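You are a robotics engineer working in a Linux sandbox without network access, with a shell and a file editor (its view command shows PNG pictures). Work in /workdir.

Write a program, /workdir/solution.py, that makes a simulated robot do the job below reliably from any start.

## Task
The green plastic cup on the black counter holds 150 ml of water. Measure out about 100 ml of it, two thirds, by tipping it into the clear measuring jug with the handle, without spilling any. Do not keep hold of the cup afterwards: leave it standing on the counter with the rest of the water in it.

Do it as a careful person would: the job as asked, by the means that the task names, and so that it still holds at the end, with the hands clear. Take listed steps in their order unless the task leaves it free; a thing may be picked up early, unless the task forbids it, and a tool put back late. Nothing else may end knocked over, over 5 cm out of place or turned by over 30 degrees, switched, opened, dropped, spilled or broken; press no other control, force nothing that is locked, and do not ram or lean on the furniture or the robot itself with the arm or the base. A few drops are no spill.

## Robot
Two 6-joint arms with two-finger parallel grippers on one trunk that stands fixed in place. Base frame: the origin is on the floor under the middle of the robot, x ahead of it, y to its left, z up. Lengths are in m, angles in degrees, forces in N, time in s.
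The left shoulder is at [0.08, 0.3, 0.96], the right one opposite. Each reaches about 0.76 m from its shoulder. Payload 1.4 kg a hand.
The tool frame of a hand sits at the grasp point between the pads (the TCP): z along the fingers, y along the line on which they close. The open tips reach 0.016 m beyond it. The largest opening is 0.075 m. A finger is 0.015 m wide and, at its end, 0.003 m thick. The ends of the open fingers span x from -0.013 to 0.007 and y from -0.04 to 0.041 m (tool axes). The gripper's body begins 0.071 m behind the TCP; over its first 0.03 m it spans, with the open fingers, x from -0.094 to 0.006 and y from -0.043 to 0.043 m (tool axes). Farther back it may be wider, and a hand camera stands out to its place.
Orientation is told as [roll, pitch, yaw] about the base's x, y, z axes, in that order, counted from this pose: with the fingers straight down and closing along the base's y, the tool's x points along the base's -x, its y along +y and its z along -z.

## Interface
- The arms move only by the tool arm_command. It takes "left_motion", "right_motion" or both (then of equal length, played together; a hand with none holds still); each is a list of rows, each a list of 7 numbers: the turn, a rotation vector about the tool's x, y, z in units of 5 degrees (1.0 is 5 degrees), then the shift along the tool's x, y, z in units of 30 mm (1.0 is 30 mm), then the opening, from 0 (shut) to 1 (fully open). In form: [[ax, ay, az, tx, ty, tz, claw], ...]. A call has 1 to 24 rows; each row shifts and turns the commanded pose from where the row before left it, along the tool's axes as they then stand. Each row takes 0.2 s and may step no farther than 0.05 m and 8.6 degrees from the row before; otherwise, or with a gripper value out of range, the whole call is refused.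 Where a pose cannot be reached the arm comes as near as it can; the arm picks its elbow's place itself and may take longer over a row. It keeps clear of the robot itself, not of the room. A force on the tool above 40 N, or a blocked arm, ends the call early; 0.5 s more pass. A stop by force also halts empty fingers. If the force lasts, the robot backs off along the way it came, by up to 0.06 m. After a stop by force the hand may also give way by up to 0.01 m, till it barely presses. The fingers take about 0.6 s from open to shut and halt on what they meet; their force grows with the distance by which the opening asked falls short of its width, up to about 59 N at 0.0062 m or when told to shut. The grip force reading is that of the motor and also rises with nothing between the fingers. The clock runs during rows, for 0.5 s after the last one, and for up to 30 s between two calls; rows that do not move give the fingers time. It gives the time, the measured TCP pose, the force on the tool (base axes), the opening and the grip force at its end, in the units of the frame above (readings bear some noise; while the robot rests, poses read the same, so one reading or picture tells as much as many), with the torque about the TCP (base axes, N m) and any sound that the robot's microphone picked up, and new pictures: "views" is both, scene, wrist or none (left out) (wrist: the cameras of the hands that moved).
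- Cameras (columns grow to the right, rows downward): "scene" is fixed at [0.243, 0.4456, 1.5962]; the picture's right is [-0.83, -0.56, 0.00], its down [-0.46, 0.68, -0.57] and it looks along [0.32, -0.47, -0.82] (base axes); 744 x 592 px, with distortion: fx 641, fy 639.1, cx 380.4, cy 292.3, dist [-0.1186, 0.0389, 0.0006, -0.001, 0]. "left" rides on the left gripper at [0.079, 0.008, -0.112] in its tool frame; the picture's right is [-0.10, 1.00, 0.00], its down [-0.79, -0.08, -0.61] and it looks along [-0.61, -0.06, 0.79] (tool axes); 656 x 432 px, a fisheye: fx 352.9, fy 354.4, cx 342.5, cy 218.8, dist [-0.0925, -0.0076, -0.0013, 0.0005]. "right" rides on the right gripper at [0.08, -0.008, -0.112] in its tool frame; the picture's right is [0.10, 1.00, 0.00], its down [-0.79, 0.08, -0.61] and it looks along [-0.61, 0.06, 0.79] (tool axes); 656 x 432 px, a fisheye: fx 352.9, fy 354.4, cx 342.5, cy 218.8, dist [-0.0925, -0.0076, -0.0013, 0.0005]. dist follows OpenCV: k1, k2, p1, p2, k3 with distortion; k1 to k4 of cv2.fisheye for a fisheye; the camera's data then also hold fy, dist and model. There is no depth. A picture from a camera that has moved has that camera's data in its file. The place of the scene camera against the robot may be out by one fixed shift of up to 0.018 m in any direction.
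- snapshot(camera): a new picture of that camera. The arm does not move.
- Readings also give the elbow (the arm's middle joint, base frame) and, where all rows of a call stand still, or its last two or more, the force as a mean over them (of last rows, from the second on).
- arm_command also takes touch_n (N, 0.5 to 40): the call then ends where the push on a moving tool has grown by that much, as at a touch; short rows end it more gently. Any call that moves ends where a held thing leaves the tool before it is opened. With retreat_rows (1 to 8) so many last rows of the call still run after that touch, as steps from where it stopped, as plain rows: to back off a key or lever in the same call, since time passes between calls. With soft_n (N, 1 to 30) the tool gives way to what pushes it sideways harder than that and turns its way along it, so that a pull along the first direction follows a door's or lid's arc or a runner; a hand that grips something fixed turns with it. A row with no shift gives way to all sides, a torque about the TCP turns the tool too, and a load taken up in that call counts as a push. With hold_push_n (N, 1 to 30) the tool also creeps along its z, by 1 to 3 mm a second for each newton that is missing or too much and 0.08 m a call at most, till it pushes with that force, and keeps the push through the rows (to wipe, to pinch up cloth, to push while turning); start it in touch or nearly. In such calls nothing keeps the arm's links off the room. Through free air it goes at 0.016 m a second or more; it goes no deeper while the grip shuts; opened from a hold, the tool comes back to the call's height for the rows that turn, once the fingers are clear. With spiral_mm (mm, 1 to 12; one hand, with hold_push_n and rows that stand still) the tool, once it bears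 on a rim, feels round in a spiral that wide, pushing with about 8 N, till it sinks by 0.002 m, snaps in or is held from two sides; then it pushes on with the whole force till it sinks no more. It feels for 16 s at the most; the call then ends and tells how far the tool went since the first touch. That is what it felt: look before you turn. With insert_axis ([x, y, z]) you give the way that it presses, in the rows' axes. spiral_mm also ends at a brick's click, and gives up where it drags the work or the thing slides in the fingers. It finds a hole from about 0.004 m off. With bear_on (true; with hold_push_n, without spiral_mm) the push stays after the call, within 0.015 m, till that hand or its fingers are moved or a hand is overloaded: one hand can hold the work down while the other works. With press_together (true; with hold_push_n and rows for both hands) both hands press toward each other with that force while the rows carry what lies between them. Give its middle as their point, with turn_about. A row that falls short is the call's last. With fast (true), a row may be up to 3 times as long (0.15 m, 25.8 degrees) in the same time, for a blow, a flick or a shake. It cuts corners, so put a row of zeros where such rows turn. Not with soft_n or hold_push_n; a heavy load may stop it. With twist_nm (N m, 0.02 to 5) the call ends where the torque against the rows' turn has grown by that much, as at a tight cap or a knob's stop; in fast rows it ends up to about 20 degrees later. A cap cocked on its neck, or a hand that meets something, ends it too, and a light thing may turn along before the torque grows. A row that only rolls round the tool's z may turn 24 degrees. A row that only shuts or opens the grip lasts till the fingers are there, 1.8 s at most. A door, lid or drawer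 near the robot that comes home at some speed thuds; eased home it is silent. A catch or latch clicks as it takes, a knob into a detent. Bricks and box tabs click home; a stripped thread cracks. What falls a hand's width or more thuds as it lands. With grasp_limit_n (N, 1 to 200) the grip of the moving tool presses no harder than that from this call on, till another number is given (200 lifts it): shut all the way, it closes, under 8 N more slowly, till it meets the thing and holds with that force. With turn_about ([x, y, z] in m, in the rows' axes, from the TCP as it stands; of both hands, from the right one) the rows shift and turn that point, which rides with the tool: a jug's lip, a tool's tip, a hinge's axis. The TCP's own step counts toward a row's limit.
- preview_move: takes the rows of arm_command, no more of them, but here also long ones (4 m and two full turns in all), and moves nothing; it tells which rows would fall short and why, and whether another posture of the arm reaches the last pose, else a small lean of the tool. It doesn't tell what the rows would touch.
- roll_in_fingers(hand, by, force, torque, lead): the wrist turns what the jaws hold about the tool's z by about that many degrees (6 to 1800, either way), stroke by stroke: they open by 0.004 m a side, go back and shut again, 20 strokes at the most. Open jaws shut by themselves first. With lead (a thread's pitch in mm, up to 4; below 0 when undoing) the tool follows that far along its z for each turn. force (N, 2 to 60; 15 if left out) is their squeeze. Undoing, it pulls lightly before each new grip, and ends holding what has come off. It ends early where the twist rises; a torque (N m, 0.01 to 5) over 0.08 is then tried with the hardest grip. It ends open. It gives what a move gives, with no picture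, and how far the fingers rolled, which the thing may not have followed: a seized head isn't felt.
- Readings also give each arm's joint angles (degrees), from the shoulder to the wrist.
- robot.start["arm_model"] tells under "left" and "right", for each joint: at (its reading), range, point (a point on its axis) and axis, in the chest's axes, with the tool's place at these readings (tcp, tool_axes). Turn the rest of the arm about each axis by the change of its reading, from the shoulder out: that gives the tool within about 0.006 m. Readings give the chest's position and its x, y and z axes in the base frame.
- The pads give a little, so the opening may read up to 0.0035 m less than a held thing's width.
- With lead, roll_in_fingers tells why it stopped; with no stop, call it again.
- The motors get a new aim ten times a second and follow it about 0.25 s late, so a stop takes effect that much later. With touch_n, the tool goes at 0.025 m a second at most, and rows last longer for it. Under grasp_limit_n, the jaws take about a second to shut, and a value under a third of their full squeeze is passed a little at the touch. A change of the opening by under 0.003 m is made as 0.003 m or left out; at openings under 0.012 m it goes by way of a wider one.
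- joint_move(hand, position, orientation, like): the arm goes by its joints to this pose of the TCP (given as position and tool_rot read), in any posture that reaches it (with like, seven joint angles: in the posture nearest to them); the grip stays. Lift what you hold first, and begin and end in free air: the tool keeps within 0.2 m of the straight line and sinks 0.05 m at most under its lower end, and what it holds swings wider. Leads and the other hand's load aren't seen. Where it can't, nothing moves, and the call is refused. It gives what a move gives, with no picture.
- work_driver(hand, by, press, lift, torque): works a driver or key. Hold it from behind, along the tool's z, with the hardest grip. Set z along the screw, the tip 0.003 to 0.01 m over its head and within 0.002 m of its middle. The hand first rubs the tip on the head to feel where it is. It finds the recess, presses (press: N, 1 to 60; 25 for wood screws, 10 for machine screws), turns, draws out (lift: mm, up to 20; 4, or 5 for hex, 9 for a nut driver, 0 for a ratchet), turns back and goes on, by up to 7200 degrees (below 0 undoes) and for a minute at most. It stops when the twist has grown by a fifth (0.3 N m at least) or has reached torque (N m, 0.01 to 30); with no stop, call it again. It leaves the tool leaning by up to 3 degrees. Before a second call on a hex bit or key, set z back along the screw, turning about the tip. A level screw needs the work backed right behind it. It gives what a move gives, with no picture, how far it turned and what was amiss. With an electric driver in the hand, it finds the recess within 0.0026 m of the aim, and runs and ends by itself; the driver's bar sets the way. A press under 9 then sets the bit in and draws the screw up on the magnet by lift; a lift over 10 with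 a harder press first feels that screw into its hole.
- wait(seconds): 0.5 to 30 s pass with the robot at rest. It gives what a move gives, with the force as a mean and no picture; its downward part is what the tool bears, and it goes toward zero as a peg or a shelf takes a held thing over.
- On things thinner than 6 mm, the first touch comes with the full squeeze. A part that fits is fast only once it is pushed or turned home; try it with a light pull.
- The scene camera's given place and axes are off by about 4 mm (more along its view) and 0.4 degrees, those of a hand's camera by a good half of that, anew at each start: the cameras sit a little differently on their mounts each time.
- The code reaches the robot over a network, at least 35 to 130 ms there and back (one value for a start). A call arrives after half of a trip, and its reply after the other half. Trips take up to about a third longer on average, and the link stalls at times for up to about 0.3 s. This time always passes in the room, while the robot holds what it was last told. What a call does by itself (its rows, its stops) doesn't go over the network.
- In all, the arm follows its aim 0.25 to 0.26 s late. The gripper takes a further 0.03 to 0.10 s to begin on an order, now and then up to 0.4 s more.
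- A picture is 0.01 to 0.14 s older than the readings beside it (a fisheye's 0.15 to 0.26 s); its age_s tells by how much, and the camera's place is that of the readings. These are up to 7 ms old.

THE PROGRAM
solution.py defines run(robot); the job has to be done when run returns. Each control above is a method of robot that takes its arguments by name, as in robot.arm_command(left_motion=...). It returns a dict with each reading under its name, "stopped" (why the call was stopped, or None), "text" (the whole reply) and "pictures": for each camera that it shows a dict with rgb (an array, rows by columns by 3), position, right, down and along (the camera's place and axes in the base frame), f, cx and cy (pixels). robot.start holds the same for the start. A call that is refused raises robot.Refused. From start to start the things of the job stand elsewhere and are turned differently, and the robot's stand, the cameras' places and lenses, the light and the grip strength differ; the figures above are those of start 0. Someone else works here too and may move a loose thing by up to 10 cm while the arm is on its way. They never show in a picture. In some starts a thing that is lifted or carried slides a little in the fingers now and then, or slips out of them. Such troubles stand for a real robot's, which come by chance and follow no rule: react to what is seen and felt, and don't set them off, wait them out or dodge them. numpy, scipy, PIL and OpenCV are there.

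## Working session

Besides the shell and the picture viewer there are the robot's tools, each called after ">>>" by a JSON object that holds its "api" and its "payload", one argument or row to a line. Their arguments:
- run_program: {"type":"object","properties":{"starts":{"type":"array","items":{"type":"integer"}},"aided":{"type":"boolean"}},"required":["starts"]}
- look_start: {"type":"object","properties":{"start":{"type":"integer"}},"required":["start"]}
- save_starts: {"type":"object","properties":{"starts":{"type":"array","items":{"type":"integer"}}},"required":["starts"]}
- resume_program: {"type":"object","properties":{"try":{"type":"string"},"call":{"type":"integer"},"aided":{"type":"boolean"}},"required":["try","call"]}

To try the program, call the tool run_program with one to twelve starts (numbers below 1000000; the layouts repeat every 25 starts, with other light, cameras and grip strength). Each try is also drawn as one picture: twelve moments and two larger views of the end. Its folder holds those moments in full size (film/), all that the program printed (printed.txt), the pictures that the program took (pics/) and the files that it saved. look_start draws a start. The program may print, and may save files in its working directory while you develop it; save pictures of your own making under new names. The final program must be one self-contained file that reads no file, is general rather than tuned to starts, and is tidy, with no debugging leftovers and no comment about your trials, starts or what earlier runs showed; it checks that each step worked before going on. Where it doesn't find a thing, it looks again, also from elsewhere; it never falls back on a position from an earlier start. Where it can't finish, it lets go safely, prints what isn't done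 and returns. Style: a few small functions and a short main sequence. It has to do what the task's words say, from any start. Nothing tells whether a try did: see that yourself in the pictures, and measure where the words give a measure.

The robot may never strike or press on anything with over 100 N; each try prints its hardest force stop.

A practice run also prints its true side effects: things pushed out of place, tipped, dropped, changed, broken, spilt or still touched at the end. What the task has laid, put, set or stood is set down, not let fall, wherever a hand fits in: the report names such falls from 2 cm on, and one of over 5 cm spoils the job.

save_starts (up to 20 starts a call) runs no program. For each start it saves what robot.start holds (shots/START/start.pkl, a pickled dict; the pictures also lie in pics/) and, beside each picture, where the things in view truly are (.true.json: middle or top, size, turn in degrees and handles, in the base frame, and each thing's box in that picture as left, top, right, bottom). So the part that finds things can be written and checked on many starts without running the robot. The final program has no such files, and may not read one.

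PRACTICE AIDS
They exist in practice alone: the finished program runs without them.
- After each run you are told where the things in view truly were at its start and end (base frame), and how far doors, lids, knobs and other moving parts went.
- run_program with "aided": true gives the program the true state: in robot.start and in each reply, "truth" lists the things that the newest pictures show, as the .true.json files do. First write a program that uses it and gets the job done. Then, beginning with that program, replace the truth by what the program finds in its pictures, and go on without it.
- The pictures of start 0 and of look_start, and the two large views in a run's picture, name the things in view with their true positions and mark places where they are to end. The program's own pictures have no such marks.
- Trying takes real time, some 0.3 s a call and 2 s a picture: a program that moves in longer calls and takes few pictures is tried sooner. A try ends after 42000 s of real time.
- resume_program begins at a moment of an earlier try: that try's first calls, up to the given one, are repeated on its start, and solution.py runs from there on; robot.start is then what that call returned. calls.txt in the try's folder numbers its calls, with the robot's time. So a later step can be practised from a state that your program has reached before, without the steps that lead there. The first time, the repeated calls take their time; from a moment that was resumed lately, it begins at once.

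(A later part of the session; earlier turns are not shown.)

View /workdir/v/a.png

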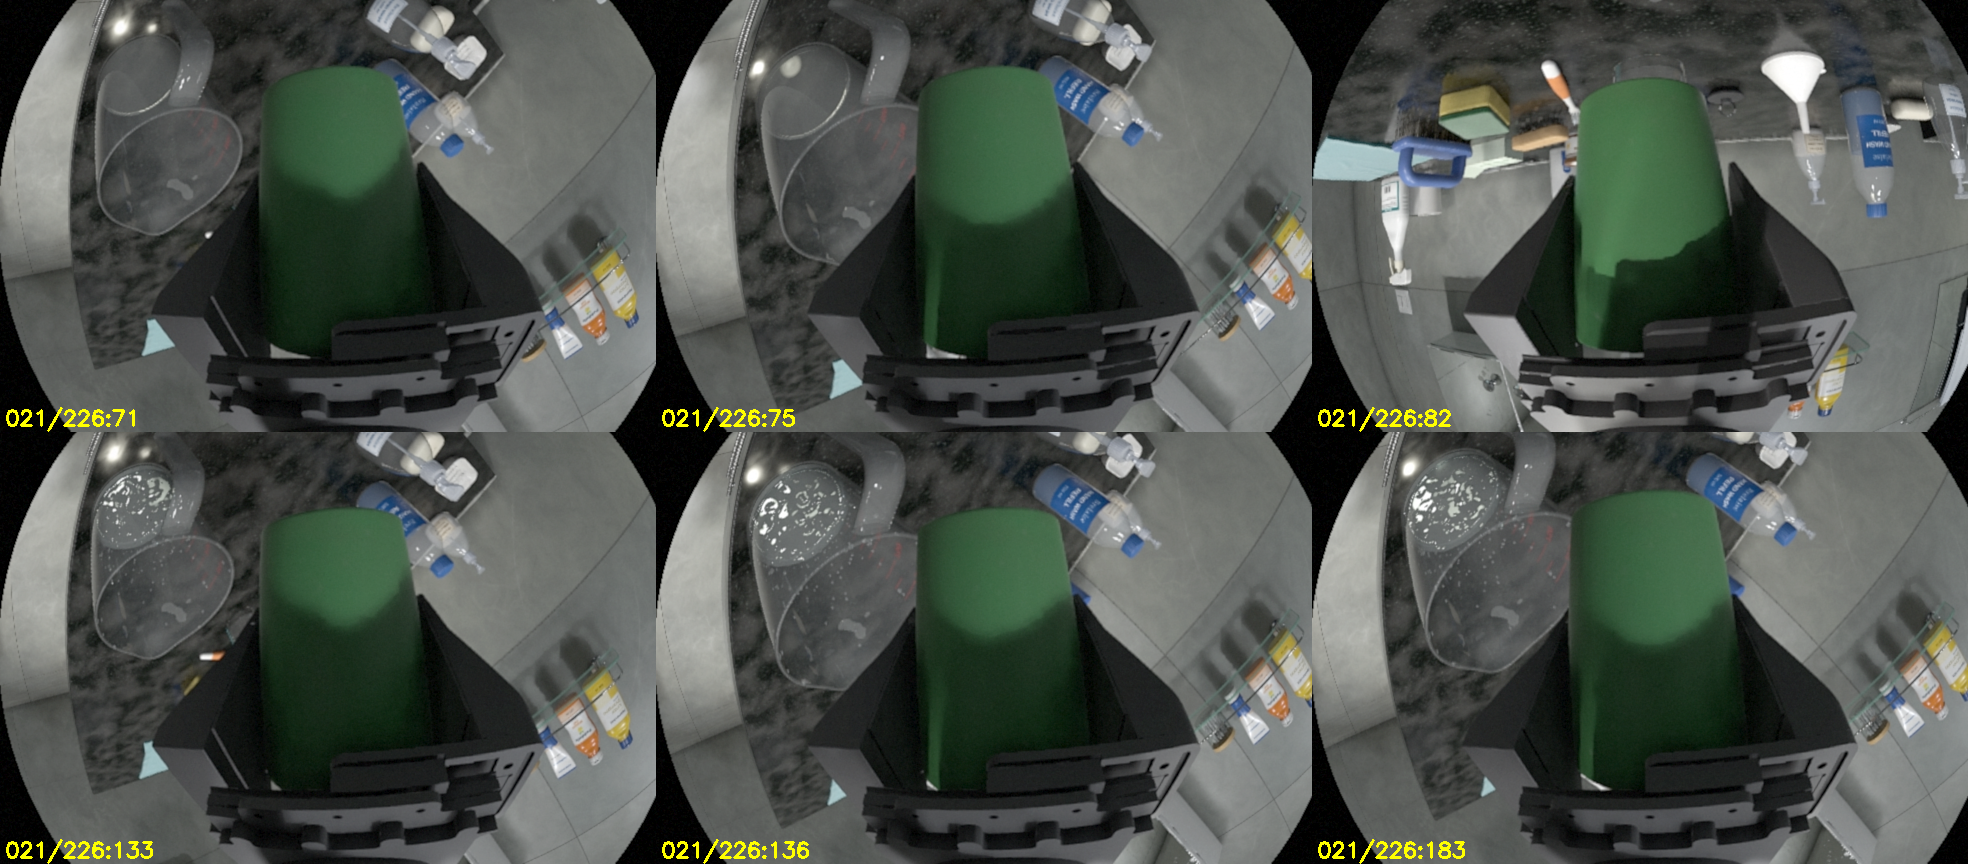

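```bash
cd /workdir && python - <<'EOF'
import cv2,numpy as np
ims=[]
for s in range(224,236):
    im=cv2.imread(f'runs/021_start{s}/film.png')[600:1000,68:572]
    im=(255*(im/255.)**.7).astype(np.uint8); cv2.putText(im,str(s),(5,25),0,.8,(0,255,255),2); ims.append(im)
cv2.imwrite('v/a.png',np.vstack([np.hstack(ims[k:k+4]) for k in range(0,12,4)]))
EOF
cmp solution.py sol_020.py && echo "solution.py is the tested file"; grep -n "^import\|^from\|print(" solution.py
```

```text
solution.py is the tested file
4:from the side; its camera sets the cup's lip over the jug and tells the cup's true tilt,
8:from collections import namedtuple
9:from contextlib import suppress
11:import numpy as np
12:from scipy.ndimage import gaussian_filter, gaussian_filter1d, grey_opening, map_coordinates, maximum_filter
13:from scipy.optimize import least_squares
14:from scipy.spatial.transform import Rotation
759:            print(f"While putting the cup down: {trouble}.")
796:            print(f"Setback: {trouble}.")
798:            print(f"Not done: {reason}.")
804:    print(report(job))
```

View /workdir/v/a.png

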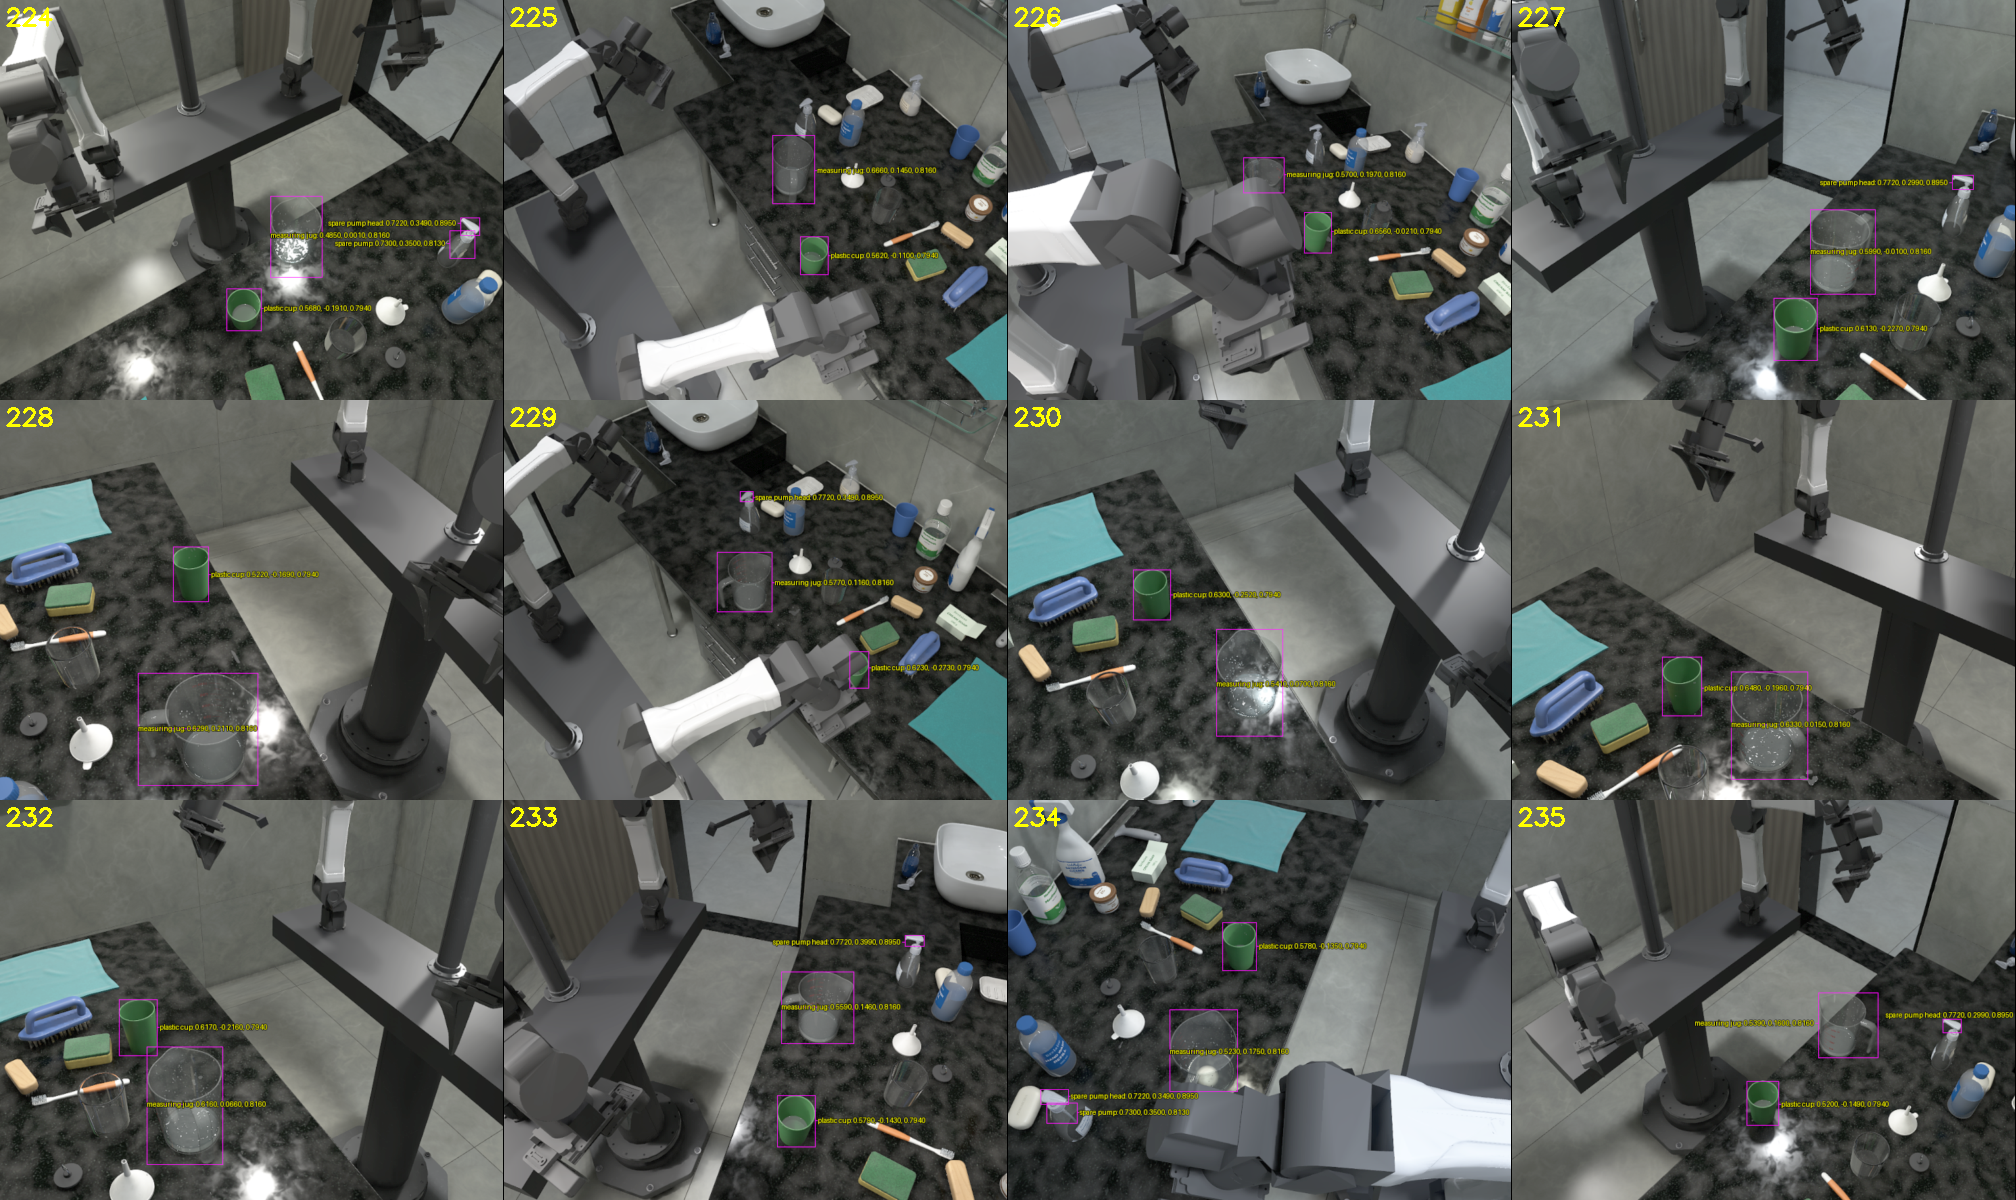

